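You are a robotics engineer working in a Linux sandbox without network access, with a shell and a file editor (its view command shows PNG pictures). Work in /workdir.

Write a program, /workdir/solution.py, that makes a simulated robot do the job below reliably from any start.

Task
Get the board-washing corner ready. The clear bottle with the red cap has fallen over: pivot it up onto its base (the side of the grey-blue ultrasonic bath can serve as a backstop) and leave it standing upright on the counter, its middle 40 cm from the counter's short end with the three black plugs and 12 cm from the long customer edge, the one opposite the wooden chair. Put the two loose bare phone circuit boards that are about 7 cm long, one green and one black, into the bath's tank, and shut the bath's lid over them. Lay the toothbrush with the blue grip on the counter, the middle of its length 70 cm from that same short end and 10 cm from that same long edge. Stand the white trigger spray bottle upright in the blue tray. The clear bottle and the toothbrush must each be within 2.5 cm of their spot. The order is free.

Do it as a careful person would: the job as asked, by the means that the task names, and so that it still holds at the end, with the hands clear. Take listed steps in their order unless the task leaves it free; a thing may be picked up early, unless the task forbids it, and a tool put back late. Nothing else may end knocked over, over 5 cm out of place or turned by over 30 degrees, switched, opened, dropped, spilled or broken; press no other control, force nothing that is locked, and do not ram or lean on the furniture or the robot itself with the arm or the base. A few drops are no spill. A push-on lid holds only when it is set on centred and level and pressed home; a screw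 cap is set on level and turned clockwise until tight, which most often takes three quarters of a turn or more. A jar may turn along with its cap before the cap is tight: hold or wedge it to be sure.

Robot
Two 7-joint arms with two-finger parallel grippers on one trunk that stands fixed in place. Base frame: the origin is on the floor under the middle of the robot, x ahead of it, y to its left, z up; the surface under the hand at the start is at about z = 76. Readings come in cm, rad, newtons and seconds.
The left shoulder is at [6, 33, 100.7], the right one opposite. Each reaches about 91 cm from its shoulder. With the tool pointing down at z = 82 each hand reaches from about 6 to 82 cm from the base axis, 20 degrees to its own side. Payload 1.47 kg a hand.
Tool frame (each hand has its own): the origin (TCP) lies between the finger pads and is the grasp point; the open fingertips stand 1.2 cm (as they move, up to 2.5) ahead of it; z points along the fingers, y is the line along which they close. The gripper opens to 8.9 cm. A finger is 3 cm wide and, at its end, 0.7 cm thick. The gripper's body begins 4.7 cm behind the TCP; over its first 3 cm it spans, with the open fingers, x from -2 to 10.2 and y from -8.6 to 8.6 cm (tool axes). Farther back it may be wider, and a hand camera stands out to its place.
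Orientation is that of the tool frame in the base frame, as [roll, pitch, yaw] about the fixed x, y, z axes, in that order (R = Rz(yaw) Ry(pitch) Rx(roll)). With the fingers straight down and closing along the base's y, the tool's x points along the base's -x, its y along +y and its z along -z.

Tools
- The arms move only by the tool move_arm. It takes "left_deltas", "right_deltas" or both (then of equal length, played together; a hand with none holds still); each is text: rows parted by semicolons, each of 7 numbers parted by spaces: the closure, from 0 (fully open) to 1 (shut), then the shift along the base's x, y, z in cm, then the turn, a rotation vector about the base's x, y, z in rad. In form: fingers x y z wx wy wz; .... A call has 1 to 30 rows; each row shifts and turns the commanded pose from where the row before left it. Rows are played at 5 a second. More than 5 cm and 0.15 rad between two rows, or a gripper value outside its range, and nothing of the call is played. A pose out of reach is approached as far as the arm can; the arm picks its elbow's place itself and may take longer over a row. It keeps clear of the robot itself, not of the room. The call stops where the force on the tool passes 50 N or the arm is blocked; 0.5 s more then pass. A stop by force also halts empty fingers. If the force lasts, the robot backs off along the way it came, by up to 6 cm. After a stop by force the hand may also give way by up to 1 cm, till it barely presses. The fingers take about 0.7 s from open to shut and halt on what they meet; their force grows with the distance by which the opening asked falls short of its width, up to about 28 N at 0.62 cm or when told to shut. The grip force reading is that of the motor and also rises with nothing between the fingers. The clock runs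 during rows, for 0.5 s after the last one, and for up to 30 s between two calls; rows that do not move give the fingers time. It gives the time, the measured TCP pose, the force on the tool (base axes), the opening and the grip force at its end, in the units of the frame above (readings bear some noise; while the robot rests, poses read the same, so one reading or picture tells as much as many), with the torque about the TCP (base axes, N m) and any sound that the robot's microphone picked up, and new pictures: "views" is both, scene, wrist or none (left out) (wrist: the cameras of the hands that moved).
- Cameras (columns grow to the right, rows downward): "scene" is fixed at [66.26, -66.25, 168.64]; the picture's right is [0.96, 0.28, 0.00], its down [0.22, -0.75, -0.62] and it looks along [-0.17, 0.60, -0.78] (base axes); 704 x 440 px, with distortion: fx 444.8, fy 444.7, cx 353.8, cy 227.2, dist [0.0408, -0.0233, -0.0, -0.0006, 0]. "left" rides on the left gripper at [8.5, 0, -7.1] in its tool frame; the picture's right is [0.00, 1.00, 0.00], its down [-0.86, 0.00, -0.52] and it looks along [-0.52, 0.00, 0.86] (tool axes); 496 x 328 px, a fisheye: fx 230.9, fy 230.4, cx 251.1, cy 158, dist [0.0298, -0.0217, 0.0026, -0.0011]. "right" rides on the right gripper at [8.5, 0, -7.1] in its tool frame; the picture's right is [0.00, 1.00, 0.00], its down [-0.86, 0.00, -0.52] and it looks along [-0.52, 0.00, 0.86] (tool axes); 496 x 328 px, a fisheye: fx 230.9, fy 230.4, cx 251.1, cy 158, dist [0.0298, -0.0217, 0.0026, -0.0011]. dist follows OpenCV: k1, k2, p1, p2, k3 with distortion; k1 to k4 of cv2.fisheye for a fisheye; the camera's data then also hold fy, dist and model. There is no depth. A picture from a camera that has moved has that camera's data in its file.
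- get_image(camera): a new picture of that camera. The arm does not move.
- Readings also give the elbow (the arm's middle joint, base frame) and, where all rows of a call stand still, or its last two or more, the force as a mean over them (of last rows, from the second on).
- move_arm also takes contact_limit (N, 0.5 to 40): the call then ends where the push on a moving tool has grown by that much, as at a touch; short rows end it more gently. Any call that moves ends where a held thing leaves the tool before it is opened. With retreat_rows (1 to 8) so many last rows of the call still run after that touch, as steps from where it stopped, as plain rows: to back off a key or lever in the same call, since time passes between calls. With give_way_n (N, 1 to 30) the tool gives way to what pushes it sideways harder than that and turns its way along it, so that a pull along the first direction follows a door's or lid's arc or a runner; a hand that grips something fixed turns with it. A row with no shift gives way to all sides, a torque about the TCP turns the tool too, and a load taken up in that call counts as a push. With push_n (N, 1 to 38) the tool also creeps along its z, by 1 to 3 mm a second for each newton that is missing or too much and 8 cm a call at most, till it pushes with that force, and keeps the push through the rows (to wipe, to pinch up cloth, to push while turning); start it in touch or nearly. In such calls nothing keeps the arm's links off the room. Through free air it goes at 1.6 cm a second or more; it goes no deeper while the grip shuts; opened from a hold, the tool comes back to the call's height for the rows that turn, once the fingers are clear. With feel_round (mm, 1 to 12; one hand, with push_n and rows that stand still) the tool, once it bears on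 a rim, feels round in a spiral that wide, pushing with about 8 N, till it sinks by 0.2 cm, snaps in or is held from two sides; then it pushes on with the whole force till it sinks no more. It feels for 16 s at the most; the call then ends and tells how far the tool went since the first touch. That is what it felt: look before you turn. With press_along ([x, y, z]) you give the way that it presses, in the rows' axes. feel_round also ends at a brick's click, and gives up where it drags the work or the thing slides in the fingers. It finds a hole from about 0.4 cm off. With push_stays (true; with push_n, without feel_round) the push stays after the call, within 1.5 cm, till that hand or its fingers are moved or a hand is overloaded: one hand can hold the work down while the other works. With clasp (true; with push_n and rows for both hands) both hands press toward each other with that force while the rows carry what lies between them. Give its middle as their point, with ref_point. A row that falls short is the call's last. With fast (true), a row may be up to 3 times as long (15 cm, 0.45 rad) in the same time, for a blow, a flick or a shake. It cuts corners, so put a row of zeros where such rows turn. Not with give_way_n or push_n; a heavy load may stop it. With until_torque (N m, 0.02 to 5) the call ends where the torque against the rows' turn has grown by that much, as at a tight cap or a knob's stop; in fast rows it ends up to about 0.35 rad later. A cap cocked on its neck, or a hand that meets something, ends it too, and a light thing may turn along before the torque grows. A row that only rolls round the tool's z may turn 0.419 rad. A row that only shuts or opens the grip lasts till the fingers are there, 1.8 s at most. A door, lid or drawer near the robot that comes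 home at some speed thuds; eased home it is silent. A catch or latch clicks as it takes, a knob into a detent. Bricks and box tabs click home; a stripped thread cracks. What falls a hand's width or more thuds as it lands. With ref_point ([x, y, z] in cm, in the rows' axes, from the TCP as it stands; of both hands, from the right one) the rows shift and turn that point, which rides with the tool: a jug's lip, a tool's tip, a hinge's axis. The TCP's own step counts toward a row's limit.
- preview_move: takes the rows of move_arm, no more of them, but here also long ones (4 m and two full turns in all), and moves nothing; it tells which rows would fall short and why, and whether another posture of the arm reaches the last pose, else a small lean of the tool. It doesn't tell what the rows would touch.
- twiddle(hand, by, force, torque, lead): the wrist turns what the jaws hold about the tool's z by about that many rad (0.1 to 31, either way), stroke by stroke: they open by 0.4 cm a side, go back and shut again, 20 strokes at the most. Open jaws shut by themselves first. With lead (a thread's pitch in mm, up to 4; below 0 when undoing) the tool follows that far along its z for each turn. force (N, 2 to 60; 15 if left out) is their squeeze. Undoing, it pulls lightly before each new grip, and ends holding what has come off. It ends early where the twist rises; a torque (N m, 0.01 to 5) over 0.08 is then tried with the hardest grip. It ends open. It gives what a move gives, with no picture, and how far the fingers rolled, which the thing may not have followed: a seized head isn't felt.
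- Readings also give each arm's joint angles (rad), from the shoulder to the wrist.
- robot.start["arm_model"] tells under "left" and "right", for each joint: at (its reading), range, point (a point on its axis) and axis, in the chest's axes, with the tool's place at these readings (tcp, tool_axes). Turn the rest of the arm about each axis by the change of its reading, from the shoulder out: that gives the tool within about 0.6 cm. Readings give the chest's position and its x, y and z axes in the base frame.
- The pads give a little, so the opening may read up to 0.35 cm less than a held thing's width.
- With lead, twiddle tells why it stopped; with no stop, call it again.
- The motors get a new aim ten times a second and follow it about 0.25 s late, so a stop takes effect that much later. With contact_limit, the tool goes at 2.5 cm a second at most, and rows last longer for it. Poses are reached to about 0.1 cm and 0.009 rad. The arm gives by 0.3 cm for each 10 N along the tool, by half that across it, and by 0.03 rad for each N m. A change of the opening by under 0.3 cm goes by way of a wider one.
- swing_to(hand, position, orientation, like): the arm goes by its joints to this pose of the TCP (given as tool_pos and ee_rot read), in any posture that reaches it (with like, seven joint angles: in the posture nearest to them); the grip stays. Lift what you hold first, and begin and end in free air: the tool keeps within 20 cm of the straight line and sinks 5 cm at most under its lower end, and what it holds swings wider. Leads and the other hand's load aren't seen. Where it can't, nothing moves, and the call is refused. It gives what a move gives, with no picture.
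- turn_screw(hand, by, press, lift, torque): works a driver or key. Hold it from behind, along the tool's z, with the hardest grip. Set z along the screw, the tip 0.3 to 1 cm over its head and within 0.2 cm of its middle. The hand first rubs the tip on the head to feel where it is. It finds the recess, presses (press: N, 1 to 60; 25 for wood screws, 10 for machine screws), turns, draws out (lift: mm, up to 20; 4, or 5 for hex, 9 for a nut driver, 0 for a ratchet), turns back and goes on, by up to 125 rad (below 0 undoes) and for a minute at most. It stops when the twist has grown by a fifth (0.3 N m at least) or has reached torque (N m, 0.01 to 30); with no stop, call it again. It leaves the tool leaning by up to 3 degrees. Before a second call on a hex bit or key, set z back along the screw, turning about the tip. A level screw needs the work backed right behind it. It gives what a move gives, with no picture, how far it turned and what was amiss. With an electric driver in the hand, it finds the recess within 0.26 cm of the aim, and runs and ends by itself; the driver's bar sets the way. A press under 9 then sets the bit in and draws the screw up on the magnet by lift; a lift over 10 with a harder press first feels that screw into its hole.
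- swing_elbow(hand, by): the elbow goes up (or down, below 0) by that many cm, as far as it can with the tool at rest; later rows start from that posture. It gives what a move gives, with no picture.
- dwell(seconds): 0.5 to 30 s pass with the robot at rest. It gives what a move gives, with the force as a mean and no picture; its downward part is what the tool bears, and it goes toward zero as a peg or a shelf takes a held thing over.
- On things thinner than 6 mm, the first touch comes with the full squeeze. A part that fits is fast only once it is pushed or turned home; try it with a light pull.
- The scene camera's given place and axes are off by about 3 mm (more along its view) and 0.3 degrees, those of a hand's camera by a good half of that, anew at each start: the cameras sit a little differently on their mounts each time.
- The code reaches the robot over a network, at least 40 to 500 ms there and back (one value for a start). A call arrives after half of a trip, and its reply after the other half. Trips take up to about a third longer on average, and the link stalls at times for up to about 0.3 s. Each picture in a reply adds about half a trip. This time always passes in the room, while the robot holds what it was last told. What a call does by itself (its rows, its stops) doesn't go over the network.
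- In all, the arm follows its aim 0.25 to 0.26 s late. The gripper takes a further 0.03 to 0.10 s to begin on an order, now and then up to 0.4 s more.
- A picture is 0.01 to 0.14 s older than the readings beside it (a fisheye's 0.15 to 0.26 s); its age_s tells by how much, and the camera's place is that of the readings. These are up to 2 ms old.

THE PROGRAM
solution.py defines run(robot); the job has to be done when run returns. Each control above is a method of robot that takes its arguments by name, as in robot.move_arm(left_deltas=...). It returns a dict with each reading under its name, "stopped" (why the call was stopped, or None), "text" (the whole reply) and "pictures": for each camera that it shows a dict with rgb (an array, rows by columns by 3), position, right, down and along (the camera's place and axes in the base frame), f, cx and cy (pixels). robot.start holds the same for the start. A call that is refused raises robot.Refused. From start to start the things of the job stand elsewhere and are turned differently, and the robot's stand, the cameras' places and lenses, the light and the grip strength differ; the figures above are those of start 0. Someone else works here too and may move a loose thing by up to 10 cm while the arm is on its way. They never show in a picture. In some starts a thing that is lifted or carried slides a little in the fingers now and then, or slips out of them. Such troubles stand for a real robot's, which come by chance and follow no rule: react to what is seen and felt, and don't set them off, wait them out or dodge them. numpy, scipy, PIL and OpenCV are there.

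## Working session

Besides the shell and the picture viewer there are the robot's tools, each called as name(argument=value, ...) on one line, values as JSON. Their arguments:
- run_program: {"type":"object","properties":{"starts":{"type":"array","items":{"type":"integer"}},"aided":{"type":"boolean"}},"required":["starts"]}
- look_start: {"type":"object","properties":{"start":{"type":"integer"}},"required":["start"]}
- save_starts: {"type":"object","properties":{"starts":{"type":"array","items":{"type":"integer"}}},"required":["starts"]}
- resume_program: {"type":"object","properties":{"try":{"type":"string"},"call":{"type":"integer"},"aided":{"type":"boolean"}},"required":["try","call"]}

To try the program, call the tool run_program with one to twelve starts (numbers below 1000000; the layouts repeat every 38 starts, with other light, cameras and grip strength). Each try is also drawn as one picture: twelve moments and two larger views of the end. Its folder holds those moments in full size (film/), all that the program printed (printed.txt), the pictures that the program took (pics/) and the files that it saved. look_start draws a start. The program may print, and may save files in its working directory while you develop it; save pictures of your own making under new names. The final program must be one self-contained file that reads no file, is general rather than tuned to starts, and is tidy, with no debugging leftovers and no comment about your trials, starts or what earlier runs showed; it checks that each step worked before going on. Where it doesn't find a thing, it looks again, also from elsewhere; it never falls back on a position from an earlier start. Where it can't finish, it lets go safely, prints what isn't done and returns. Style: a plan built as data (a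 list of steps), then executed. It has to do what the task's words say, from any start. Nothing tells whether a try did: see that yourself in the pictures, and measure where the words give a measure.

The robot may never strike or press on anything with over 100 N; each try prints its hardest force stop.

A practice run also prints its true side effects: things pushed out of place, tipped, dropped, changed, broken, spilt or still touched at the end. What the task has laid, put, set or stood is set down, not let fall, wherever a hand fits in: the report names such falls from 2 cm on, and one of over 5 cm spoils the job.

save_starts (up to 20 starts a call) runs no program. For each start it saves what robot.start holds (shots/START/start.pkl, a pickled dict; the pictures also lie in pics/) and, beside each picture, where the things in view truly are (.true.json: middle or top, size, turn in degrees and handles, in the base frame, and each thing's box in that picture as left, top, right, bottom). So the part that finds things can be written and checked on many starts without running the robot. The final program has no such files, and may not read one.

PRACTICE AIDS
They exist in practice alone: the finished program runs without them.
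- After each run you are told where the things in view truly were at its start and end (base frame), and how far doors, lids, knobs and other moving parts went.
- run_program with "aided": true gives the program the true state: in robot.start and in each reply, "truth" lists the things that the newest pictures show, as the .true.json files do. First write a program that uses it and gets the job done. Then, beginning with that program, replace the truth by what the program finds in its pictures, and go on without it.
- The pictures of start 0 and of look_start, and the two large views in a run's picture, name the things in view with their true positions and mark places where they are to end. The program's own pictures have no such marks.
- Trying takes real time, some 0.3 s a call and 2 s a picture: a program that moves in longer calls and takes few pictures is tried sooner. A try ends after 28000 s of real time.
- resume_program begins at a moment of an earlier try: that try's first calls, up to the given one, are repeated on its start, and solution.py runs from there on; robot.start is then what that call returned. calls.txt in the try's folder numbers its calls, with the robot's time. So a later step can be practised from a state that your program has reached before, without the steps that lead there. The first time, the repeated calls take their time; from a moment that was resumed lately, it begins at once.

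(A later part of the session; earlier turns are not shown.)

```bash
cd /workdir && cat src/70_job.py src/80_plan.py src/50_vision.py
```

```text
# ------------------------------------------------------------------------------------- the job

LOOSE = ("bottle", "tray", "brush", "sprayer", *BOARDS)
USUAL_AREAS = {"bath": (24, -28), "bottle": (16, -30), "green board": (14, -20), "black board": (14, -20),
               "tray": (20, -62), "brush": (30, -66), "sprayer": (14, -100)}
SEARCH_AREAS = ((12, -18), (26, -32), (10, -45), (30, -66), (10, -72), (14, -95), (14, -118))


class NoWay(Trouble):
    """Something is in the way, so trying again at once won't help."""


class Job:
    """What is known of the things on the counter, and the skills that handle them."""

    def __init__(self, robot):
        self.rig = Rig(robot)
        self.things = {"robot": Pose(np.zeros(3), np.eye(3))}
        self.views = [View(picture) for picture in robot.start["pictures"].values()]
        self.parked = set()
        self.lid_shut = False

    # ---- getting about

    def planner(self, **checks):
        rig = self.rig
        return Planner(rig.arms, {hand: rig.pose(hand) for hand in HANDS},
                       {hand: rig.read(hand, "joint angles") for hand in HANDS}, Solids(self.things), **checks)

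    def rise(self, hand):
        """Brings the hand up to where it can swing."""
        rig, pose = self.rig, self.rig.pose(hand)
        if pose.p[2] < SAFE_HEIGHT - 2:
            route = self.planner().onward(ways_up(rig.arms[hand], pose, rig.opening[hand]), hand)
            if route:
                rig.move(hand, route.legs["rise"].poses)
            elif rig.move(hand, [pose.raised(8), rig.arms[hand].above(pose)], limit=10):
                raise Trouble(f"the {hand} hand met something on its way up")

    def park(self, hand):
        if hand not in self.parked:
            arm = self.rig.arms[hand]
            side = np.sign(arm.shoulder[1])
            pose = Pose(np.array([26, side * 60, SAFE_HEIGHT + 4]), downward(side * 50))
            postures = arm.postures(pose)
            self.rise(hand)
            self.rig.swing(hand, pose, postures[np.argmin(np.abs(postures[:, 2]))])
            self.parked.add(hand)

    def go(self, route):
        """Brings the route's hand to its first pose, with the other arm out of the way."""
        hand = route.hand
        for other in set(HANDS) - {hand}:
            self.park(other)
        self.parked.discard(hand)
        if route.swing is not None:
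            self.rise(hand)
            self.rig.swing(hand, self.rig.arms[hand].above(route.poses[0]), route.swing)
        self.rig.open(hand, route.legs["look"].opening)
        self.rig.move(hand, [route.poses[0]])

    # ---- looking

    def notice(self, names):
        """Updates the things that the newest views show, and returns their names."""
        found = {name: find(name, self.views, self.things) for name in names}
        self.things.update({name: pose for name, pose in found.items() if pose is not None})
        return {name for name, pose in found.items() if pose is not None}

    def look(self, hand, names, which="both"):
        self.views = self.rig.pictures(hand, which)
        return self.notice(names)

    def look_at(self, point, names):
        route = self.planner().fresh(views_of(point, self.things["counter"].yaw))
        if not route:
            return set()
        self.go(route)
        return self.look(route.hand, names)

    def lying_about(self):
        return [name for name in LOOSE if not (name in BOARDS and self.in_tank(name))]

    def search(self, name):
        """Looks for a thing from above where it was, then along the counter."""
        counter = self.things["counter"]
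        last_place = [self.things[name].p] if name in self.things else []
        for point in [*last_place, *(counter.at((*area, 0)) for area in (USUAL_AREAS[name], *SEARCH_AREAS))]:
            if name in self.look_at(point, {name, *self.lying_about()}):
                return
        raise NoWay(f"the {name} is not to be seen")

    def survey(self):
        """Finds the counter and the bath, and whatever lies about."""
        self.notice(["counter"])
        counter = self.things["fixtures"] = self.things["counter"]
        self.notice(["bath", *LOOSE])
        for area in ((10, -14), (28, -32), (20, -64), (10, -100)):
            self.look_at(counter.at((*area, 0)), ["bath", *LOOSE])
            self.things["lid"] = lid_pose(self.things["bath"], LID_OPEN)

    def close_in(self, name, options):
        """Moves up to a thing, and returns a route planned on what is seen from there."""
        rig, dead_ends = self.rig, []
        for _ in range(6):
            if name not in self.things:
                self.search(name)
            route = self.planner().fresh(options(), dead_ends)
            if not route:
                raise NoWay(f"no free way to handle the {name} was found")
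            self.go(route)
            hand = route.hand
            if name not in self.look(hand, {name, *self.lying_about()}):
                dead_ends.append((hand, rig.pose(hand)))
                self.search(name)
                continue
            nearby = [option for option in options() if option.poses[0].near(rig.pose(hand), 2.5, 10)]
            route = self.planner(approve=rig.can_follow).onward(nearby, hand)
            if route:
                rig.open(hand, route.legs["look"].opening)
                rig.move(hand, [route.poses[0]])
                return route
            dead_ends.append((hand, rig.pose(hand)))
        raise NoWay(f"the hand could not be brought up to the {name}")

    # ---- handling

    def grasp(self, name, route, grip):
        """Takes hold of the thing, and returns its pose in the tool frame."""
        rig, hand, goal = self.rig, route.hand, route.legs["reach"].poses[-1]
        if grip.on_counter:
            early = rig.move(hand, [goal.raised(1.0)], pace=1.5, limit=3)
            met = early or rig.move(hand, [goal.raised(-0.8)], pace=0.2, limit=3)
            reached = met and not early and rig.pose(hand).p[2] < goal.p[2] + 0.5
        else:
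            reached = not rig.move(hand, [goal], pace=1.5, limit=3)
        if reached:
            rig.squeeze(hand, grip)
        if not (reached and rig.holds(hand, grip)):
            rig.open(hand, grip.opening)
            rig.move(hand, [route.poses[0]])
            raise Trouble(f"the fingers did not get hold of the {name}")
        return goal.inverse().times(self.things[name])

    def carry(self, name, hand, grip, poses, pace=2.0, limit=None):
        touched = self.rig.move(hand, poses, pace, limit)
        if not self.rig.holds(hand, grip):
            raise Trouble(f"the {name} slipped from the fingers")
        return touched

    def set_down(self, name, hand, grip, poses):
        """Lowers the held thing through the poses until it rests; returns how far over the last one."""
        end = poses[-1]
        if not (self.carry(name, hand, grip, [*poses[:-1], end.raised(0.6)], 1.0, 3.5)
                or self.carry(name, hand, grip, [end.raised(-1.5)], 0.25, 3.5)):
            raise Trouble(f"the {name} found no support")
        return self.rig.pose(hand).p[2] - end.p[2]

    def let_go(self, hand, opening, poses):
        self.rig.open(hand, opening)
        self.rig.move(hand, poses, pace=1.5)

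    def transfer(self, name, options):
        """Picks a thing up and sets it down by the route; if that fails, it is put back."""
        route = self.close_in(name, options)
        hand, legs, grip = route.hand, route.legs, route.legs["reach"].grip
        held = self.grasp(name, route, grip)
        trail = [self.rig.pose(hand)]
        try:
            for leg, pace in (("lift", 1.0), ("carry", 2.0)):
                self.carry(name, hand, grip, legs[leg].poses, pace)
                trail += legs[leg].poses
            if self.set_down(name, hand, grip, legs["lower"].poses) > 2.0:
                raise Trouble(f"the {name} met something before it was down")
        except Trouble:
            if self.rig.holds(hand, grip):
                self.rig.move(hand, trail[:0:-1], pace=2.0)
                self.set_down(name, hand, grip, trail[:1])
            self.let_go(hand, grip.opening, [self.rig.pose(hand).raised(5)])
            raise
        self.things[name] = self.rig.pose(hand).times(held)
        self.let_go(hand, legs["leave"].opening, legs["leave"].poses)
        if name not in self.look(hand, {name, *self.lying_about()}) and not self.in_tank(name):
            self.search(name)

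    # ---- skills

    def lay_brush(self):
        self.transfer("brush", lambda: brush_options(self.things))

    def put_board(self, name):
        self.transfer(name, lambda: tank_options(self.things, name))

    def free_and_put_board(self, name):
        """Makes room round a board if need be, and puts it into the tank."""
        try:
            self.put_board(name)
        except NoWay:
            self.transfer(name, lambda: shift_options(self.things, name))
            self.put_board(name)

    def pivot_bottle(self):
        """Holds the cap and pivots the bottle, whose base bears lightly on the counter all the way."""
        rig, route = self.rig, self.close_in("bottle", lambda: pivot_options(self.things))
        hand, arc = route.hand, route.legs["raise"].poses + route.legs["pivot"].poses
        held = self.grasp("bottle", route, CAP_GRIP)
        sag, trail = 0.2, [rig.pose(hand)]
        try:
            for poses in (arc[i:i + 3] for i in range(0, len(arc), 3)):
                self.carry("bottle", hand, CAP_GRIP, [pose.raised(-sag) for pose in poses], pace=1.2)
                trail += poses
                rig.play(hand, np.zeros((3, 6)))
                borne = BOTTLE_WEIGHT + rig.read(hand, "mean force")[2]
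                sag += 0.2 if borne < 0.7 else -np.clip((borne - 4) / 40, 0, 0.4)
        except Trouble:
            if rig.holds(hand, CAP_GRIP):
                rig.move(hand, trail[::-1], pace=1.2)
            self.let_go(hand, CAP_GRIP.opening, [rig.pose(hand).raised(5)])
            raise
        self.things["bottle"] = level(rig.pose(hand).at(held.p))
        self.let_go(hand, CAP_GRIP.opening, route.legs["leave"].poses)
        if "bottle" not in self.look(hand, self.lying_about()):
            self.search("bottle")

    def move_bottle(self, options):
        if not self.bottle_stands():
            raise NoWay("the bottle is not standing")
        self.transfer("bottle", options)

    def clear_bottle_from_boards(self):
        boards = [name for name in BOARDS if name in self.things and not self.in_tank(name)]
        self.move_bottle(lambda: aside_options(self.things, boards) if boards else spot_options(self.things))

    def place_bottle(self):
        self.move_bottle(lambda: spot_options(self.things))

    def shut_lid(self):
        """Pushes the lid over and presses it lightly, to feel that it lies on the rim."""
        if not all(map(self.in_tank, BOARDS)):
            raise NoWay("a board is still outside the tank")
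        rig, route = self.rig, self.planner().fresh(lid_options(self.things))
        if not route:
            raise NoWay("no free way to the lid was found")
        self.go(route)
        hand, arc = route.hand, route.legs["push"].poses
        try:
            if rig.move(hand, [*route.legs["reach"].poses, *arc[:-1]], pace=1.0, limit=12):
                raise Trouble("the lid resisted")
            met = rig.move(hand, [arc[-1].raised(-1.0)], pace=0.2, limit=5)
            self.lid_shut = met and abs(rig.pose(hand).p[2] - arc[-1].p[2]) < 0.5
        finally:
            rig.move(hand, [rig.pose(hand).backed(LOOK_BACK)])
        if self.lid_shut:
            self.things["lid"] = lid_pose(self.things["bath"], 0)

    def stand_sprayer(self):
        self.search("tray")
        self.transfer("sprayer", lambda: sprayer_options(self.things))

    # ---- checks

    def on_spot(self, name, spot):
        return name in self.things and apart(self.things[name].p, self.things["counter"].at(spot)) < 1.7

    def in_tank(self, name):
        if name not in self.things or "bath" not in self.things:
            return False
        x, y, z = self.things["bath"].local(self.things[name].p)
        return abs(x) < 3.5 and abs(y) < 6.2 and z > TANK_FLOOR - 1

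    def bottle_stands(self):
        return "bottle" in self.things and self.things["bottle"].R[2, 2] > 0.95

    def bottle_clear_of_boards(self):
        return all(self.in_tank(name) or (name in self.things and "bottle" in self.things
                                          and apart(self.things[name].p, self.things["bottle"].p) > 14)
                   for name in BOARDS)

    def sprayer_in_tray(self):
        if "sprayer" not in self.things or "tray" not in self.things:
            return False
        u, v, _ = self.things["tray"].local(self.things["sprayer"].p)
        return abs(u) < 2.8 and abs(v) < 1.8


# ------------------------------------------------------------------------------------ the plan


class Step(NamedTuple):
    what: str
    do: Callable
    done: Callable
    asked: bool = True                      # False for a step that only eases a later one


PLAN = [
    *(Step(f"put the {name} into the tank if it lies free",
           partial(Job.put_board, name=name), partial(Job.in_tank, name=name), asked=False) for name in BOARDS),
    Step("pivot the bottle up onto its base", Job.pivot_bottle, Job.bottle_stands),
    Step("stand the bottle clear of the boards", Job.clear_bottle_from_boards, Job.bottle_clear_of_boards, asked=False),
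    *(Step(f"put the {name} into the tank",
           partial(Job.free_and_put_board, name=name), partial(Job.in_tank, name=name)) for name in BOARDS),
    Step("stand the bottle on its spot",
         Job.place_bottle, lambda job: job.bottle_stands() and job.on_spot("bottle", BOTTLE_SPOT)),
    Step("shut the lid", Job.shut_lid, lambda job: job.lid_shut),
    Step("lay the toothbrush on its spot", Job.lay_brush, lambda job: job.on_spot("brush", BRUSH_SPOT)),
    Step("stand the spray bottle in the tray", Job.stand_sprayer, Job.sprayer_in_tray),
]
ROUNDS = 3
TRIES = 3


def attempt(what, action):
    """Runs an action; tells whether another try at once could help."""
    try:
        action()
    except Trouble as trouble:
        print(f"{what}: {trouble}")
        return not isinstance(trouble, NoWay)
    return True


def run(robot):
    job = Job(robot)
    attempt("look over the counter", job.survey)
    for _ in range(ROUNDS):
        for step in PLAN:
            for _ in range(TRIES):
                if step.done(job) or not attempt(step.what, partial(step.do, job)):
                    break
        if all(step.done(job) for step in PLAN if step.asked):
            break
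    for hand in HANDS:
        attempt(f"draw the {hand} arm back", partial(job.park, hand))
    undone = [step.what for step in PLAN if step.asked and not step.done(job)]
    print("Not done: " + "; ".join(undone) if undone else "All steps are done.")
# -------------------------------------------------------------------------------------- vision


class View:
    def __init__(self, picture):
        self.picture = picture


def find(name, views, things):
    return None
```

```bash
cd /workdir && cat src/30_planning.py src/35_options.py
```

```text
# ------------------------------------------------------------------------------------ planning

SAFE_HEIGHT = TOP + 38.0                    # the TCP clears everything on the counter here
LEAST_GAP = 0.15


class Arm:
    """Kinematics of one arm, for many postures at once."""

    def __init__(self, model, chest):
        self.zero = np.array(model["at"])
        self.low, self.high = np.array(model["range"]).T
        self.points = chest.at(model["point"])
        self.axes = unit(np.array(model["axis"]) @ chest.R.T)
        self.tool = chest.times(Pose(np.array(model["tcp"]), np.array(model["tool_axes"]).T))
        self.cross = np.array([np.cross(np.eye(3), axis) for axis in self.axes])
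        self.shoulder, elbow, wrist = self.points[[0, 3, 4]]
        self.span = np.linalg.norm(elbow - self.shoulder) + np.linalg.norm(wrist - elbow)
        self.wrist = self.tool.local(wrist)

    def forward(self, joints):
        """TCP, tool axes, and a point and the axis of each joint."""
        angle = (joints - self.zero)[..., None, None]
        turns = np.eye(3) + np.sin(angle) * self.cross + (1 - np.cos(angle)) * (self.cross @ self.cross)
        R, shift = np.tile(np.eye(3), (len(joints), 1, 1)), 0.0
        points, axes = np.empty((2, len(joints), 7, 3))
        for j in range(7):
            points[:, j], axes[:, j] = R @ self.points[j] + shift, R @ self.axes[j]
            R = R @ turns[:, j]
            shift = points[:, j] - R @ self.points[j]
        return R @ self.tool.p + shift, R @ self.tool.R, points, axes

    def solve(self, joints, point, tool_axes, rounds):
        """Least joint motion toward a pose, as the arm itself makes it; also tells which arrived."""
        for _ in range(rounds):
            tcp, R, points, axes = self.forward(joints)
            spin = Rotation.from_matrix(tool_axes @ R.transpose(0, 2, 1)).as_rotvec()
            error = np.hstack([(point - tcp) / 30, spin])
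            J = np.concatenate([np.cross(axes, tcp[:, None] - points) / 30, axes], 2)
            step = (J @ np.linalg.solve(J.transpose(0, 2, 1) @ J + 3e-4 * np.eye(6), error[..., None]))[..., 0]
            joints = joints + step / np.maximum(1, np.abs(step).max(1, keepdims=True) / 0.4)
        return joints, np.linalg.norm(error, axis=1) < 0.005

    def reaches(self, pose):
        x, y, z = pose.local(self.shoulder)
        return np.hypot(np.hypot(x, y) - np.hypot(*self.wrist[:2]), z - self.wrist[2]) < self.span - 0.3

    def postures(self, pose):
        """Elbow-up postures that reach the pose."""
        facing = np.radians(heading(pose.p - self.shoulder)) * self.axes[0, 2]
        seeds = np.array([[facing + swivel, 0.2, -swivel, 1.6, 0, 1.3, roll]
                          for swivel in (-0.9, 0, 0.9) for roll in (-2.1, 0, 2.1)])
        joints, arrived = self.solve(seeds, pose.p, pose.R, 20)
        return (joints[arrived] + np.pi) % (2 * np.pi) - np.pi

    def comfort(self, joints, solids, without, cramped):
        """Above zero where a posture is usable, and higher the more room it leaves."""
        margin, most_folded, least_bent = (0.1, 2.92, -1.0) if cramped else (0.2, 2.68, 0.35)
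        to_limit = np.minimum(joints - self.low, self.high - joints).min(1) - margin
        elbow = np.minimum(joints[:, 3] - 0.62, most_folded - joints[:, 3]) * 4
        wrist = np.minimum(joints[:, 5] - least_bent, 2.75 - joints[:, 5]) * 2
        points = self.forward(joints)[2]
        forearm = np.linspace(points[:, 3], points[:, 4], 8)[1:]
        room = (solids.gaps(forearm, without).min(0) - 7) / 5
        elbow_up = (points[:, 3, 2] - self.shoulder[2] + 2) / 25
        return np.min([to_limit, elbow, wrist, room, elbow_up], axis=0)

    def above(self, pose):
        """A pose at the safe height near this one, from which the arm can swing."""
        out = (pose.p - self.shoulder) * [1, 1, 0]
        place = self.shoulder + unit(out) * np.clip(np.linalg.norm(out), 30, 52)
        lean = np.cross(pose.R[:, 2], -UP)
        upright = Rotation.from_rotvec(lean * max(0, 1 - 0.3 / (np.linalg.norm(lean) + 1e-9))).as_matrix()
        return Pose(np.array([place[0], place[1], SAFE_HEIGHT]), upright @ pose.R)


@dataclass
class Leg:
    """A stretch of motion in straight lines through poses."""
    poses: list
    opening: float
    touches: tuple = ()                     # things that the fingers and the load may touch
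    carries: str = ""                       # the thing in the hand
    load: np.ndarray = None                 # its spheres in the tool frame
    room: float = 1.5                       # clearance wished for
    grip: tuple = None                      # how the fingers shut at its end

    def clearance(self, start, solids):
        points, axes = between([start, *self.poses], 1.5, 0.1)
        front = finger_spheres(self.opening)
        if self.load is not None:
            front = np.vstack([front, self.load])
        return min(solids.clearance(front, points, axes, (self.carries, "counter", *self.touches)),
                   solids.clearance(palm_spheres(self.opening), points, axes, (self.carries,)))


@dataclass
class Option:
    """One way to do a stage of a step; `then` yields the ways to do the next stage."""
    cost: float
    legs: dict
    then: Callable = None

    @property
    def poses(self):
        return [pose for leg in self.legs.values() for pose in leg.poses]


@dataclass
class Route:
    """Track of postures through some legs; each row of the arrays is one way to begin."""
    joints: np.ndarray
    comfort: np.ndarray
    first: np.ndarray                       # the posture to swing to, or NaN to go on from here
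    legs: dict = field(default_factory=dict)
    hand: str = ""

    def extended(self, arm, poses, rate):
        joints, comfort, trail = self.joints, self.comfort, []
        if not len(joints):
            return self
        for point, axes in zip(*between(poses, 4.0, 0.2)):
            after, arrived = arm.solve(joints, point, axes, 4)
            comfort = np.where(arrived & (np.abs(after - joints).max(1) < 0.7), comfort, -1)
            joints = after
            trail.append(after)
            if comfort.max() < 0:
                break
        comfort = np.minimum(comfort, rate(np.vstack(trail)).reshape(len(trail), -1).min(0))
        usable = comfort > 0
        return Route(joints[usable], comfort[usable], self.first[usable], self.legs, self.hand)

    @property
    def poses(self):
        return [pose for leg in self.legs.values() for pose in leg.poses]

    @property
    def swing(self):
        """The posture to swing to first, or None if the arm can go on from where it is."""
        direct = np.isnan(self.first[:, 0])
        twisted = np.abs(np.nan_to_num(self.first[:, 2]))
        best = np.argmax(np.minimum(self.comfort, 0.6) + 0.45 * direct - 0.1 * twisted)
        return None if direct[best] else self.first[best]


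class Planner:
    """Searches options, cheapest first, for one that an arm can follow clear of everything."""

    def __init__(self, arms, poses, joints, solids, approve=lambda route: True):
        self.arms, self.poses, self.joints, self.solids, self.approve = arms, poses, joints, solids, approve
        self.effort = 0                     # tracks that may still be tried
        self.cramped = False                # whether postures near the joints' ends will do

    def fresh(self, options, avoid=()):
        """A route for either hand, which may begin with a swing; `avoid` holds hands with first poses."""
        entries = [(self.strain(hand, option.poses[0]), hand, option) for option in options for hand in HANDS
                   if not any(hand == other and option.poses[0].near(pose, 2.5, 10) for other, pose in avoid)]
        return self.search(lambda: self.cheapest(entries, self.lead_in))

    def onward(self, options, hand):
        """A route that goes straight on from where the hand is."""
        options = list(options)
        return self.search(lambda: self.follow_up(options, self.here(hand), self.poses[hand]))

    def search(self, plan):
        for cramped in (False, True):
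            self.cramped, self.effort = cramped, 600
            if route := plan():
                return route
        return None

    def track(self, route, poses, carried=()):
        arm = self.arms[route.hand]
        return route.extended(arm, poses, lambda joints: arm.comfort(joints, self.solids, carried, self.cramped))

    def follow_up(self, options, route, end):
        return self.cheapest([(0, route.hand, option) for option in options], lambda *_: route, end)

    def here(self, hand):
        return Route(self.joints[hand][None], np.ones(1), np.full((1, 7), np.nan), hand=hand)

    def strain(self, hand, start):
        """Favours the nearer arm, and a way that begins where the hand already is."""
        return 0.1 * abs(apart(start.p, self.arms[hand].shoulder) - 45) - 1.5 * start.near(self.poses[hand], 12, 25)

    def lead_in(self, hand, option):
        """The ways to reach the option's first pose: straight from here, or from a swing above it."""
        arm, leg = self.arms[hand], option.legs["look"]
        start, high = leg.poses[0], arm.above(leg.poses[0])
        postures = arm.postures(high)
        swung = Route(postures, np.ones(len(postures)), postures, hand=hand)
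        ways = [(self.here(hand), self.poses[hand]), (swung, high)]
        needed = min(2.5, leg.clearance(start, self.solids) - 0.5)
        routes = [self.track(route, [origin, start]) for route, origin in ways
                  if leg.clearance(origin, self.solids) > needed]
        if routes:
            return Route(*(np.concatenate([getattr(route, name) for route in routes])
                           for name in ("joints", "comfort", "first")), hand=hand)
        return None

    def penalty(self, option, start):
        """The cost of passing close to things, or None if the option would touch one."""
        total = 0.0
        for leg in option.legs.values():
            gap = leg.clearance(start, self.solids)
            if gap < LEAST_GAP:
                return None
            total += 6 * max(0, leg.room - gap)
            start = leg.poses[-1]
        return total

    def cheapest(self, entries, begin, end=None):
        queue = [(extra + option.cost, i, False, hand, option) for i, (extra, hand, option) in enumerate(entries)]
        heapq.heapify(queue)
        while queue and self.effort > 0:
            cost, i, weighed, hand, option = heapq.heappop(queue)
            arm, poses = self.arms[hand], option.poses
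            start = poses[0] if end is None else end
            if not weighed:
                penalty = self.penalty(option, start) if all(map(arm.reaches, poses)) else None
                if penalty is not None:
                    heapq.heappush(queue, (cost + penalty, i, True, hand, option))
                continue
            self.effort -= 1
            route = begin(hand, option)
            carried = tuple(leg.carries for leg in option.legs.values())
            route = route and self.track(route, [start, *poses], carried)
            if not route or not len(route.joints):
                continue
            route.legs = {**route.legs, **option.legs}
            if option.then:
                route = self.follow_up(option.then(), route, poses[-1])
            elif not self.approve(route):
                route, self.effort = None, self.effort - 60
            if route:
                return route
        return None


# ------------------------------------------------------------------------- ways to do each step


class Grip(NamedTuple):
    opening: float                          # while the fingers come and go
    width: float                            # of the thing between them
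    on_counter: bool = False                # the fingertips feel for the counter first
    press: float = 0.0                      # and stay pressed to it by this much


BRUSH_GRIP = Grip(3.2, 1.35, True, -0.1)
END_GRIP = Grip(8.55, BOARD_LENGTH, True, 0.12)
SIDE_GRIP = Grip(6.0, 4.4, True, 0.08)
CAP_GRIP = Grip(6.4, 3.45)
HEAD_GRIP = Grip(6.4, 2.45)
LID_OPENING = 8.45
LOOK_BACK = 9.0
LEANS = (0, 15, -15, 30, -30)


def leaning(yaws, pitches=LEANS, rolls=(0,)):
    """Tool axes to choose from, each with its cost."""
    return [(0.03 * abs(pitch) + 0.15 * abs(roll), downward(yaw, pitch, roll))
            for yaw, pitch, roll in product(yaws, pitches, rolls)]


def both_ways(yaw):
    return yaw, yaw + 180


def views_of(point, yaw):
    """High poses from which a hand's camera has the point in clear view."""
    for offset, pitch in product((0, 30, -30, 70, -70), (23, 35, 10, 48)):
        axes = downward(yaw + offset, pitch)
        ray, lens = axes @ CLEAR_RAY, axes @ LENS
        place = point - lens + ray * (SAFE_HEIGHT + lens[2] - point[2]) / ray[2]
        yield Option(0.01 * abs(offset) + 0.06 * abs(pitch - 23), {"look": Leg([Pose(place, axes)], WIDEST)})


def ways_up(arm, pose, opening):
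    for back, rise in ((0, 0), (0, 5), (5, 0), (0, 12), (5, 8), (0, 20)):
        poses = [pose.backed(back).raised(rise), arm.above(pose)]
        yield Option(0.01 * (back + rise), {"rise": Leg(poses, opening, room=3.0)})


def picks(name, thing, grip, grasps, then):
    """Take hold of a thing; `then(held, grasp)` yields what follows, given its pose in the tool frame."""
    for cost, grasp in grasps:
        follow = partial(then, grasp.inverse().times(thing), grasp)
        for extra, look in ((0, grasp.backed(LOOK_BACK)), (0.5, grasp.raised(LOOK_BACK))):
            legs = {"look": Leg([look], grip.opening),
                    "reach": Leg([grasp], grip.opening, (name,), room=0.8, grip=grip)}
            yield Option(cost + extra, legs, follow)


def holding(name, grip, held):
    return partial(Leg, opening=grip.width, carries=name, load=spheres(SHAPES[name], held))


def puts(name, grip, goals, height, held, start, touches=(), room=1.5, vias=((),)):
    """Carry a held thing, its underside so high over the counter, and set it down at one of the goals."""
    laden = holding(name, grip, held)
    lifted = start.raised(TOP + height - start.times(held).p[2])
    for (cost, goal), via in product(goals, vias):
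        end = goal.times(held.inverse())
        bends = [lifted.shifted((point - lifted.at(held.p)) * [1, 1, 0]) for point in via]
        yield Option(cost + len(via) + 0.4 * np.linalg.norm(start.offset(end)[1]), {
            "lift": laden([lifted], touches=(*BOARDS, "tray"), room=0.3),
            "carry": laden([*bends, end.raised(TOP + height - goal.p[2])], room=min(room, 1.0)),
            "lower": laden([end], touches=touches, room=room),
            "leave": Leg([end.raised(6)], grip.opening, touches, carries=name, room=0)})


def free_places(things, name):
    """Places on the customer side, with their distances to the nearest other thing."""
    places = things["counter"].at([(x, y, 0) for x in range(6, 23, 4) for y in range(-60, -5, 4)])
    return places, Solids(things).gaps(places + UP, ("counter", name), within=20.0)


def brush_options(things):
    brush, counter = things["brush"], things["counter"]
    goals = [(np.hypot(*shift) * 2, level(counter.at(np.add(BRUSH_SPOT, (*shift, 0))), brush.yaw + spin))
             for spin in (0, 20, -20, 45, -45, 70, -70, 90, -90)
             for shift in ((0, 0), (-1.2, 0), (1.2, 0), (0, 1.2), (0, -1.2))]
    grasps = [(cost, resting(level(brush.at((-2.3, 0, 0))).p, axes, BRUSH_GRIP.opening))
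              for cost, axes in leaning(both_ways(brush.yaw), (*LEANS, 42, -42), (0, 8, -8))]
    return picks("brush", brush, BRUSH_GRIP, grasps, partial(puts, "brush", BRUSH_GRIP, goals, 4.0))


def face_up(board):
    """The turn that tells which face of a board lies up."""
    return Pose(np.zeros(3), turn(UP, -board.yaw) @ board.R)


def tank_puts(things, name, held, start):
    """Carry a board over the open lid, leaning the hand as far as the reach needs, and down into the tank."""
    bath, laden = things["bath"], holding(name, END_GRIP, held)
    lifted = start.raised(23)
    for (tilt, lean), x, yaw in product(((0, 0), (0, 14), (3, 17), (5, 19), (7, 21)), (0.2, 0.6, 1.0), (90, -90)):
        goal = Pose(np.array([x, 0, TANK_FLOOR + 0.04 * tilt]), turn(Y, -tilt) @ turn(UP, yaw))
        end = bath.times(goal).times(face_up(things[name])).times(held.inverse())
        over, inside = (Pose(end.p + height * UP, turn(bath.R[:, 1], -degrees) @ end.R)
                        for height, degrees in ((18.5, lean - tilt), (6, (lean - tilt) / 5)))
        yield Option(0.05 * lean + 0.5 * x + 0.4 * np.linalg.norm(start.offset(end)[1]), {
            "lift": laden([lifted], touches=BOARDS, room=0.3),
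            "carry": laden([over]),
            "lower": laden([inside, end], touches=BOARDS, room=0.8),
            "leave": Leg([inside, over], END_GRIP.opening, BOARDS, room=0)})


def end_grasp(board, axes):
    return resting(level(board.p).p + 0.6 * unit(axes[:, 0] * [1, 1, 0]), axes, END_GRIP.opening)


def tank_options(things, name):
    """Hold a board by its ends, the one grip that fits into the tank."""
    board = things[name]
    grasps = [(4 * cost, end_grasp(board, axes)) for cost, axes in leaning(both_ways(board.yaw + 90), (0, 7, -7))]
    return picks(name, board, END_GRIP, grasps, partial(tank_puts, things, name))


def shift_options(things, name):
    """Hold a board in any way and lay it where there is room to hold it by its ends."""
    board, yaw, solids = things[name], things["bath"].yaw, Solids(things)
    goals = []
    for place, gap in zip(*free_places(things, name)):
        grasp = end_grasp(level(place), downward(yaw))
        room = min(gap - 4, Leg([grasp], END_GRIP.opening, carries=name).clearance(grasp.raised(23), solids))
        cost = 0.05 * apart(place, board.p) + 2 * max(0, 3.5 - room) + max(0, 38 - apart(SHOULDERS, place).min())
        goals += [(cost, level(place, yaw + spin).times(face_up(board)))
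                  for spin in (90, -90, 60, -60, 120, -120) if room > 1]
    goals = sorted(goals, key=lambda goal: goal[0])[:24]
    for grip, across, points in ((SIDE_GRIP, 0, ((-0.8, 0, 0), (-2.4, 0, 0), (0.6, 0, 0))), (END_GRIP, 90, ((0, -0.7, 0),))):
        grasps = [(2 * cost + 0.5 * rank, resting(level(board.at(point)).p, axes, grip.opening))
                  for cost, axes in leaning(both_ways(board.yaw + across), (*LEANS, 42, -42))
                  for rank, point in enumerate(points)]
        yield from picks(name, board, grip, grasps, partial(puts, name, grip, goals, 1.2))


def on_heel(foot, yaw, degrees):
    """The bottle, its cap toward yaw, rolled up so far on the edge of its base."""
    heel = level(foot, yaw).at((-HEEL * np.radians(degrees), 0, HEEL))
    axes = turn(UP, yaw) @ turn(Y, 90 - degrees)
    return Pose(heel - axes @ (BOTTLE_RADIUS - HEEL, 0, HEEL), axes)


def pivots(things, held, grasp):
    """Pivot the bottle on the edge of its base, which slides clear of the open lid meanwhile.

    The bottle may also turn about that edge on its way up, to keep the wrist within reach.
    """
    bottle, laden = things["bottle"], holding("bottle", CAP_GRIP, held)
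    yaw = heading(bottle.R[:, 2])
    foot = level(bottle.at((0, 0, HEEL)), yaw)
    for back, aside, spin in product((0, 4, 8, 11), (0, 4, -4), (0, 45, -45, 75, -75, 100, -100)):
        arc = [on_heel(foot.at(np.array([back, aside, 0]) * min(1, degrees / 65) ** 0.7),
                       yaw + spin * (degrees / 92) ** 2, degrees) for degrees in np.linspace(0, 92, 22)[1:]]
        if min(things["counter"].local(arc[-1].p)[:2] * (1, -1)) < 6:
            continue
        on_board = sum(apart(arc[-1].p, things[name].p) < 5.5 for name in BOARDS if name in things)
        poses = [pose.times(held.inverse()) for pose in arc]
        yield Option(0.1 * back + 0.2 * abs(aside) + 0.01 * abs(spin) + on_board, {
            "raise": laden(poses[:3], touches=("bath", "tray", *BOARDS), room=0.5),
            "pivot": laden(poses[3:], touches=BOARDS),
            "leave": Leg([poses[-1].raised(7)], CAP_GRIP.opening, carries="bottle")})


def pivot_options(things):
    bottle = things["bottle"]
    cap, yaw = bottle.at((0, 0, CAP_HEIGHT)), heading(-bottle.R[:, 2])
    tools = [(0.03 * abs(slope - 66), axes) for slope in (44, 55, 66, 77, 88)
             for axes in (downward(yaw, 90 - slope), downward(yaw + 180, slope - 90))]
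    grasps = [(cost, Pose(cap, axes).backed(0.5)) for cost, axes in tools]
    return picks("bottle", bottle, CAP_GRIP, grasps, partial(pivots, things))


def bottle_options(things, places):
    """Move the standing bottle, just clear of the counter, to one of the places, each with its cost."""
    bottle, counter = things["bottle"], things["counter"]
    goals = [(cost, level(place, bottle.yaw + spin)) for cost, place in places for spin in (0, 30, -30)]
    vias = [()] + [(counter.at((x, counter.local(end)[1], 0)),) for x in (6, 13, 20) for end in (bottle.p, places[0][1])]
    grasps = [(cost, Pose(bottle.at((0, 0, CAP_HEIGHT + 0.6)), axes))
              for cost, axes in leaning(range(0, 360, 30), (0, 20, -20))]
    return picks("bottle", bottle, CAP_GRIP, grasps,
                 partial(puts, "bottle", CAP_GRIP, goals, 0.9, room=0.5, vias=vias))


def spot_options(things):
    shifts = ((0, 0, 0), (-1.2, 0, 0), (1.2, 0, 0), (0, 1.2, 0), (0, -1.2, 0))
    return bottle_options(things, [(2 * np.linalg.norm(shift), things["counter"].at(np.add(BOTTLE_SPOT, shift)))
                                   for shift in shifts])


def aside_options(things, boards):
    """Stand the bottle where it leaves room round the boards."""
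    spot = things["counter"].at(BOTTLE_SPOT)
    places = [(0.1 * apart(place, spot) + sum(max(0, 17 - apart(place, things[name].p)) for name in boards), place)
              for place, gap in zip(*free_places(things, "bottle")) if gap > 5]
    return bottle_options(things, sorted(places, key=lambda entry: entry[0])[:8]) if places else []


def lid_options(things):
    """Push the lid along its arc with the fingertips, one on each side of its handle."""
    bath = things["bath"]
    for pitch, (yaw, side) in product((30, 22, 40, 50), ((bath.yaw, 1), (bath.yaw + 180, -1))):
        axes = downward(yaw, side * pitch)
        lids = [lid_pose(bath, degrees) for degrees in np.linspace(LID_OPEN, 0, 21)]
        arc = [lid.times(resting(np.array([7.5, 0, LID_SKIN]), lid.R.T @ axes, LID_OPENING)) for lid in lids]
        before = arc[0].shifted(2.5 * lids[0].R[:, 2])
        yield Option(0.04 * abs(pitch - 30) + (side < 0), {
            "look": Leg([before.backed(LOOK_BACK)], LID_OPENING),
            "reach": Leg([before], LID_OPENING, room=0.5),
            "push": Leg(arc, LID_OPENING, ("bath",), carries="lid"),
            "leave": Leg([arc[-1].backed(LOOK_BACK)], LID_OPENING, ("bath",), carries="lid")})


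def tray_puts(things, held, start):
    tray, counter = things["tray"], things["counter"]
    goals = [(0.1 * abs(spin) + abs(u), level(tray.at((u, 0, 0)), yaw + spin).raised(TRAY_FLOOR))
             for yaw in both_ways(tray.yaw) for spin in (0, 10, -10) for u in (0, 1, -1)]
    vias = [()] + [(counter.at((x, counter.local(end)[1], 0)),) for x in (6, 20, 30) for end in (start.p, tray.p)]
    return puts("sprayer", HEAD_GRIP, goals, 3.2, held, start, ("tray",), room=0.8, vias=vias)


def sprayer_options(things):
    sprayer = things["sprayer"]
    grasps = [(cost, Pose(sprayer.at((0, 0, HEAD_HEIGHT)), axes)) for cost, axes in leaning(both_ways(sprayer.yaw))]
    return picks("sprayer", sprayer, HEAD_GRIP, grasps, partial(tray_puts, things))
```

```bash
cd /workdir && cat src/40_rig.py dev/hook.py dev/world.py dev/base.py dev/build.py dev/mont.py
```

```text
# ----------------------------------------------------------------------------------- the robot


class Rig:
    """The robot, commanded by poses."""

    def __init__(self, robot):
        self.robot, self.readings = robot, dict(robot.start)
        chest = Pose(np.array(robot.start["chest position"]), np.array(robot.start["chest axes"]).T)
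        self.arms = {hand: Arm(robot.start["arm_model"][hand], chest) for hand in HANDS}
        self.opening = dict.fromkeys(HANDS, WIDEST)

    def call(self, control, **arguments):
        try:
            return getattr(self.robot, control)(**arguments)
        except self.robot.Refused as refusal:
            raise Trouble(f"{control} was refused: {refusal}") from refusal

    def read(self, hand, name):
        return np.array(self.readings[f"{hand}_{name}"], float)

    def pose(self, hand):
        return Pose(self.read(hand, "tool_pos"), Rotation.from_euler("xyz", self.read(hand, "ee_rot")).as_matrix())

    def holds(self, hand, grip):
        return abs(self.read(hand, "grip_width") - grip.width) < 0.55

    def rows(self, hand, steps, openings):
        rows = np.column_stack([np.clip(1 - np.array(openings) / WIDEST, 0, 1), steps])
        return {f"{hand}_deltas": "; ".join(" ".join(f"{value:.4f}" for value in row) for row in rows)}

    def play(self, hand, steps, openings=None, **options):
        """Plays rows of shift and turn, with the opening kept or given for each row."""
        openings = openings or [self.opening[hand]] * len(steps)
        self.opening[hand] = openings[-1]
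        reply = self.call("move_arm", **self.rows(hand, steps, openings), **options)
        self.readings.update(reply)
        return reply

    def can_follow(self, route):
        poses = [self.pose(route.hand), *route.poses]
        steps = [np.concatenate(a.offset(b)) for a, b in zip(poses, poses[1:])]
        reply = self.call("preview_move", **self.rows(route.hand, steps, [self.opening[route.hand]] * len(steps)))
        return "would fall short" not in reply["text"]

    def move(self, hand, poses, pace=3.0, limit=None):
        """Follows straight lines through the poses; with a force limit, tells whether a touch ended it."""
        start = self.pose(hand)
        points, axes = between([start, *poses], pace, min(0.12, 0.07 * pace))
        before = np.concatenate([[start.R], axes[:-1]])
        spins = Rotation.from_matrix(axes @ before.transpose(0, 2, 1)).as_rotvec()
        steps = np.vstack([np.hstack([np.diff(points, axis=0, prepend=[start.p]), spins]), np.zeros(6)])
        guard = {"contact_limit": limit} if limit else {}
        for first in range(0, len(steps), 30):
            stopped = self.play(hand, steps[first:first + 30], **guard)["stopped"]
            if stopped and limit and "as was asked" in stopped:
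                return True
            if stopped:
                raise Trouble(f"the {hand} arm {stopped}")
        if not self.pose(hand).near(poses[-1], 1.2, 5):
            raise Trouble(f"the {hand} arm fell short of its pose")
        return False

    def swing(self, hand, pose, posture):
        angles = Rotation.from_matrix(pose.R).as_euler("xyz")
        reply = self.call("swing_to", hand=hand, position=pose.p.tolist(), orientation=angles.tolist(),
                          like=posture.tolist())
        self.readings.update(reply)
        if reply["stopped"]:
            raise Trouble(f"the {hand} arm {reply['stopped']}")

    def open(self, hand, opening):
        if abs(opening - self.opening[hand]) > 0.05:
            self.play(hand, np.zeros((2, 6)), [opening] * 2)

    def squeeze(self, hand, grip):
        """Shuts the fingers on a thing; the hand draws back as much as the fingertips advance."""
        openings = np.linspace(self.opening[hand], grip.width, 4)
        steps = np.zeros((6, 6))
        if grip.on_counter:
            steps[:3, :3] = -np.diff(fingertip(openings))[:, None] * self.pose(hand).R[:, 2] + grip.press / 3 * -UP
        self.play(hand, steps, [*openings[1:], *[max(0.0, grip.width - 1.2)] * 3])

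    def pictures(self, hand, which):
        """Lets the hand come to rest and takes pictures."""
        return [View(picture) for picture in self.play(hand, np.zeros((2, 6)), views=which)["pictures"].values()]


import sys, pickle, time, os
sys.path.insert(0, '/workdir/dev')
import world, types
np.set_printoptions(precision=2, suppress=True, linewidth=200)
_P = types.SimpleNamespace(**globals())
_S = dict(truth={}, fresh={}, n=0, calls=0, t0=time.time())
_call = Rig.call
def _take(reply):
    if reply.get('pictures'):
        T = world.keyed(reply.get('truth') or [])
        _S['fresh'] = T; _S['truth'].update(T)
        pickle.dump(dict(pictures=reply['pictures'], truth=T, all=dict(_S['truth']), readings={k: v for k, v in reply.items() if k not in ('pictures', 'text', 'truth')}, things={k: tuple(v) for k, v in _S['job'].things.items()} if 'job' in _S else {}, tag=_S.get('tag')), open('look%02d.pkl' % _S['n'], 'wb'))
        print('      [look %d]' % _S['n']); _S['n'] += 1
def call(self, control, **a):
    r = _call(self, control, **a); _S['calls'] += 1
    h = a.get('hand') or ('left' if 'left_deltas' in a else 'right')
    L = {**self.readings, **r}
    if control == 'preview_move':
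        print('    #%d preview' % _S['calls'], r['text'][:200]); return r
    print('    #%d %s %s t%.0f' % (_S['calls'], control[:2], h[0], L['time_s']), L[h + '_tool_pos'], 'F', r.get(h + '_mean force', L[h + '_wrist_force']), 'q', np.round(L[h + '_joint angles'], 1), 'w', L[h + '_grip_width'], 'lim', a.get('contact_limit', ''), 'TOUCH' if 'as was asked' in (r['stopped'] or '') else r['stopped'] or '', [l[:160] for l in r['text'].split('\n') if not l.startswith(('left_', 'right_', 'time', 'chest', 'stopped in', 'truth', '{', '[', 'left joints', 'right joints', 'picture'))] or '')
    _take(r); return r
Rig.call = call
_init = Job.__init__
def init(self, robot):
    _init(self, robot); _take(robot.start); _S['job'] = self
Job.__init__ = init
_attempt = attempt
def attempt(what, action):
    print('==', what, '(real %.0f s)' % (time.time() - _S['t0'])); _S['tag'] = what
    return _attempt(what, action)
_find = find
def find(name, views, things):
    F = dict(_S['fresh'])
    for k in ('customer side_top', 'ultrasonic tank_top'):
        if k in _S['truth']: F[k] = _S['truth'][k]
    true = world.poses(_P, F).get(name)
    if MODE == 'truth':
        if true is not None and name in things and apart(true.p, things[name].p) > 0.3: print('      moved', name, things[name].p, '->', true.p)
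        return true
    t0 = time.time(); got = _find(name, views, things)
    if got is None: print('      find', name, 'None', '' if true is None else 'MISSED', '%.1fs' % (time.time() - t0))
    else: print('      find', name, got.p, '%.0f' % got.yaw, '' if true is None else 'err %s %.0f' % (got.p - true.p, wrapped(got.yaw - true.yaw)), '%.1fs' % (time.time() - t0))
    return got
"""truth -> poses"""
import json,pickle,numpy as np
NAMES={'corroded green phone board':'green board','corroded black phone board':'black board','board brush':'brush','alcohol spray':'sprayer','blue parts tray':'tray','bath fluid bottle':'bottle'}
def keyed(things):
    return {t['name']+('_top' if 'top' in t else ''):t for t in things}
def start_truth(s):
    T={}
    for c in ('scene','left','right'):
        T.update(keyed(json.load(open(f'/workdir/shots/{s}/pics/000_{c}.true.json'))['things']))
    return T
def poses(P,T):
    W={}
    if 'customer side_top' in T:
        t=T['customer side_top']; yaw=P.wrapped(t['yaw']-90)
        if abs(yaw)>90: yaw=P.wrapped(yaw+180)
        W['counter']=P.level(P.level(t['top'],yaw).at((-12.5,80,0)),yaw)
    if 'ultrasonic tank_top' in T:
        t=T['ultrasonic tank_top']; yaw=P.wrapped(t['yaw']-90)
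        if abs(yaw)>90: yaw=P.wrapped(yaw+180)
        W['bath']=P.level(t['top'],yaw)
    elif 'counter' in W: W['bath']=P.level(W['counter'].at((33.5,-32,0)),W['counter'].yaw)
    for k,n in NAMES.items():
        if k not in T: continue
        t=T[k]; c=np.array(t['centre'],float); pose=P.level(c,t['yaw'])
        if n=='sprayer':
            pose=P.level(pose.at((.45,0,0)),t['yaw'])
            if t['tilt']>15: continue
        if 'board' in n:
            if c[2]>78: pose=pose.raised(c[2]-76.15)
            if t['tilt']>90: pose=P.Pose(pose.p,pose.R@P.turn(P.X,180))
        if n=='bottle':
            if t['tilt']<20: pose=P.level(T['lid']['centre'] if 'lid' in T and T['lid']['centre'][2]>90 else c,0)
            elif 'lid' in T:
                cap=np.array(T['lid']['centre'],float); a=P.unit(cap-c); R=P.turn(P.UP,P.heading(a))@P.turn(P.Y,90-np.degrees(np.arcsin(a[2])))
                pose=P.Pose(cap-a*P.CAP_HEIGHT,R)
            else: continue
        W[n]=pose
    return W
import numpy as np, cv2, pickle, json, os
from scipy.spatial.transform import Rotation as Rot
def unit(v): v=np.asarray(v,float); return v/np.linalg.norm(v)
def rv(v): return Rot.from_rotvec(np.asarray(v,float)).as_matrix()
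def torv(R): return Rot.from_matrix(R).as_rotvec()
def rpy(R): return Rot.from_matrix(R).as_euler('xyz')
DOWN=np.diag([-1.,1,-1])
def tool(yaw=0,tilt=0,tdir=0):
    """down, turned by yaw (deg), tip leaning by tilt (deg) toward heading tdir"""
    a=np.radians(tdir)
    return rv(np.radians(tilt)*np.array([np.sin(a),-np.cos(a),0]))@rv([0,0,np.radians(yaw)])@DOWN
class Cam:
    def __init__(s,p):
        s.rgb=p.get('rgb'); s.o=np.array(p['position'],float); s.R=np.array([p['right'],p['down'],p['along']],float)
        s.fx=p['f']; s.fy=p.get('fy',p['f']); s.cx=p['cx']; s.cy=p['cy']; s.k=np.array(p['dist'],float); s.fish=p['model']=='fisheye'
    def project(s,P):
        q=(np.asarray(P,float)-s.o)@s.R.T
        if s.fish:
            r=np.hypot(q[...,0],q[...,1])+1e-9; t=np.arctan2(r,q[...,2]); t2=t*t
            d=t*(1+t2*(s.k[0]+t2*(s.k[1]+t2*(s.k[2]+t2*s.k[3]))))/r
            d=np.where(t<1.3,d,1e3)
            x,y=q[...,0]*d,q[...,1]*d
        else:
            z=np.maximum(q[...,2],1e-3); a,b=q[...,0]/z,q[...,1]/z; r2=np.minimum(a*a+b*b,2.0)
            g=1+r2*(s.k[0]+r2*(s.k[1]+r2*s.k[4]))
            x=a*g+2*s.k[2]*a*b+s.k[3]*(r2+2*a*a); y=b*g+s.k[2]*(r2+2*b*b)+2*s.k[3]*a*b
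        return np.stack([x*s.fx+s.cx,y*s.fy+s.cy],-1)
    def rays(s,uv):
        uv=np.asarray(uv,float); K=np.array([[s.fx,0,s.cx],[0,s.fy,s.cy],[0,0,1]])
        if s.fish:
            x=(uv[...,0]-s.cx)/s.fx; y=(uv[...,1]-s.cy)/s.fy; d=np.hypot(x,y)+1e-9; t=d.copy()
            for _ in range(12):
                t2=t*t; t=d/(1+t2*(s.k[0]+t2*(s.k[1]+t2*(s.k[2]+t2*s.k[3]))))
            q=np.stack([x/d*np.sin(t),y/d*np.sin(t),np.cos(t)],-1)
        else:
            n=cv2.undistortPoints(uv.reshape(-1,1,2),K,s.k).reshape(uv.shape)
            q=np.concatenate([n,np.ones(uv.shape[:-1]+(1,))],-1); q/=np.linalg.norm(q,axis=-1,keepdims=True)
        return q@s.R
    def hit(s,uv,z):
        d=s.rays(uv); return s.o+d*((z-s.o[2])/d[...,2])[...,None]
    def ortho(s,x0,x1,y0,y1,z,res=0.1):
        X,Y=np.meshgrid(np.arange(x1,x0,-res),np.arange(y1,y0,-res),indexing='ij')
        uv=s.project(np.stack([X,Y,np.full_like(X,z)],-1)).astype(np.float32)
        return cv2.remap(s.rgb,uv[...,0],uv[...,1],cv2.INTER_CUBIC)
def loadcam(png):
    p=json.load(open(png[:-4]+'.json')); p['rgb']=cv2.imread(png)[...,::-1].copy(); return Cam(p)
class Bot:
    def __init__(s,robot):
        s.r=robot; s.last=robot.start; s.grip={'left':0.,'right':0.}; s.truth={}; s.take(robot.start)
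    def take(s,o):
        s.last={**s.last,**o}
        t=o.get('truth')
        if t:
            for x in (t['things'] if isinstance(t,dict) else t): s.truth[x['name']+('_top' if 'top' in x else '')]=x
        return o
    def pose(s,h): return np.array(s.last[h+'_tool_pos'],float),Rot.from_euler('xyz',s.last[h+'_ee_rot']).as_matrix()
    def rows(s,h,way,g=None,step=4.0,turn=0.13):
        p,R=s.pose(h); g=s.grip[h] if g is None else g; s.grip[h]=g; out=[]
        for p1,R1 in way:
            p1=np.asarray(p1,float); R1=R if R1 is None else R1
            w=torv(R1@R.T); n=int(max(1,np.ceil(np.linalg.norm(p1-p)/step),np.ceil(np.linalg.norm(w)/turn)))
            out+=[[g,*((p1-p)/n),*(w/n)]]*n; p,R=p1,R1
        return out
    def play(s,h,rows,**k):
        for i in range(0,len(rows),30):
            kk=dict(k)
            if i+30<len(rows): kk.pop('views',None)
            o=s.take(s.r.move_arm(**{h+'_deltas':'; '.join(' '.join('%.4f'%v for v in r) for r in rows[i:i+30])},**kk))
            if o['stopped']: print('STOP',o['stopped']); break
        return o
    def go(s,h,p,R=None,g=None,step=4.0,turn=0.13,**k): return s.play(h,s.rows(h,[(p,R)],g,step,turn),**k)
    def hold(s,h,g,n=3,**k):
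        s.grip[h]=g; return s.play(h,[[g,0,0,0,0,0,0]]*n,**k)
    def say(s,h,tag=''):
        L=s.last; print(tag,'t',L['time_s'],L[h+'_tool_pos'],L[h+'_ee_rot'],'F',L[h+'_wrist_force'],'T',L[h+'_torque'],'w',L[h+'_grip_width'],L[h+'_grip_force'],'q',L[h+'_joint angles'])
def plane(c,O,U,V,ur,vr,res=0.04,grid=2):
    us=np.arange(ur[0],ur[1],res); vs=np.arange(vr[1],vr[0],-res)
    P=np.asarray(O,float)+us[None,:,None]*np.asarray(U,float)+vs[:,None,None]*np.asarray(V,float)
    uv=c.project(P).astype(np.float32); im=cv2.remap(c.rgb,uv[...,0],uv[...,1],cv2.INTER_CUBIC)[...,::-1].copy()
    if grid:
        ov=im.copy()
        for u in range(int(np.ceil(ur[0]/grid))*grid,int(ur[1])+1,grid):
            x=int(round((u-ur[0])/res)); cv2.line(ov,(x,0),(x,im.shape[0]),(0,0,255) if u==0 else (255,200,0),1); cv2.putText(im,str(u),(x+1,im.shape[0]-4),0,0.4,(0,0,255),1);cv2.putText(ov,str(u),(x+1,im.shape[0]-4),0,0.4,(0,0,255),1)
        for v in range(int(np.ceil(vr[0]/grid))*grid,int(vr[1])+1,grid):
            y=int(round((vr[1]-v)/res)); cv2.line(ov,(0,y),(im.shape[1],y),(0,0,255) if v==0 else (255,200,0),1); cv2.putText(im,str(v),(1,y-2),0,0.4,(0,0,255),1);cv2.putText(ov,str(v),(1,y-2),0,0.4,(0,0,255),1)
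        im=cv2.addWeighted(im,0.6,ov,0.4,0)
    return im
import sys,glob
mode=sys.argv[1] if len(sys.argv)>1 else ''
src=''.join(open(f).read() for f in sorted(glob.glob('/workdir/src/*.py'))).rstrip()+'\n'
open('/workdir/dev/prog.py','w').write(src)
if mode=='lib': sys.exit()
if mode: src+=f'\n\nMODE={mode!r}\n'+open('/workdir/dev/hook.py').read()
open('/workdir/solution.py','w').write(src)
print(len(src.split('\n')),'lines')
import cv2,sys,numpy as np
def mont(files,out,cols=3,scale=1.0,labels=None):
    ims=[]
    for i,f in enumerate(files):
        im=cv2.imread(f) if isinstance(f,str) else f.copy()
        if scale!=1: im=cv2.resize(im,None,fx=scale,fy=scale,interpolation=cv2.INTER_CUBIC if scale>1 else cv2.INTER_AREA)
        cv2.putText(im,str(labels[i] if labels else i),(5,20),0,0.6,(0,255,255),2)
        ims.append(im)
    h=max(i.shape[0] for i in ims);w=max(i.shape[1] for i in ims)
    rows=(len(ims)+cols-1)//cols
    M=np.zeros((rows*h,cols*w,3),np.uint8)
    for i,im in enumerate(ims):
        M[i//cols*h:i//cols*h+im.shape[0],i%cols*w:i%cols*w+im.shape[1]]=im
    cv2.imwrite(out,M)
if __name__=='__main__':
    cam=sys.argv[1]; ss=sys.argv[3:]
    mont([f'shots/{s}/pics/000_{cam}.png' for s in ss],sys.argv[2],3,1.0,ss)
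```

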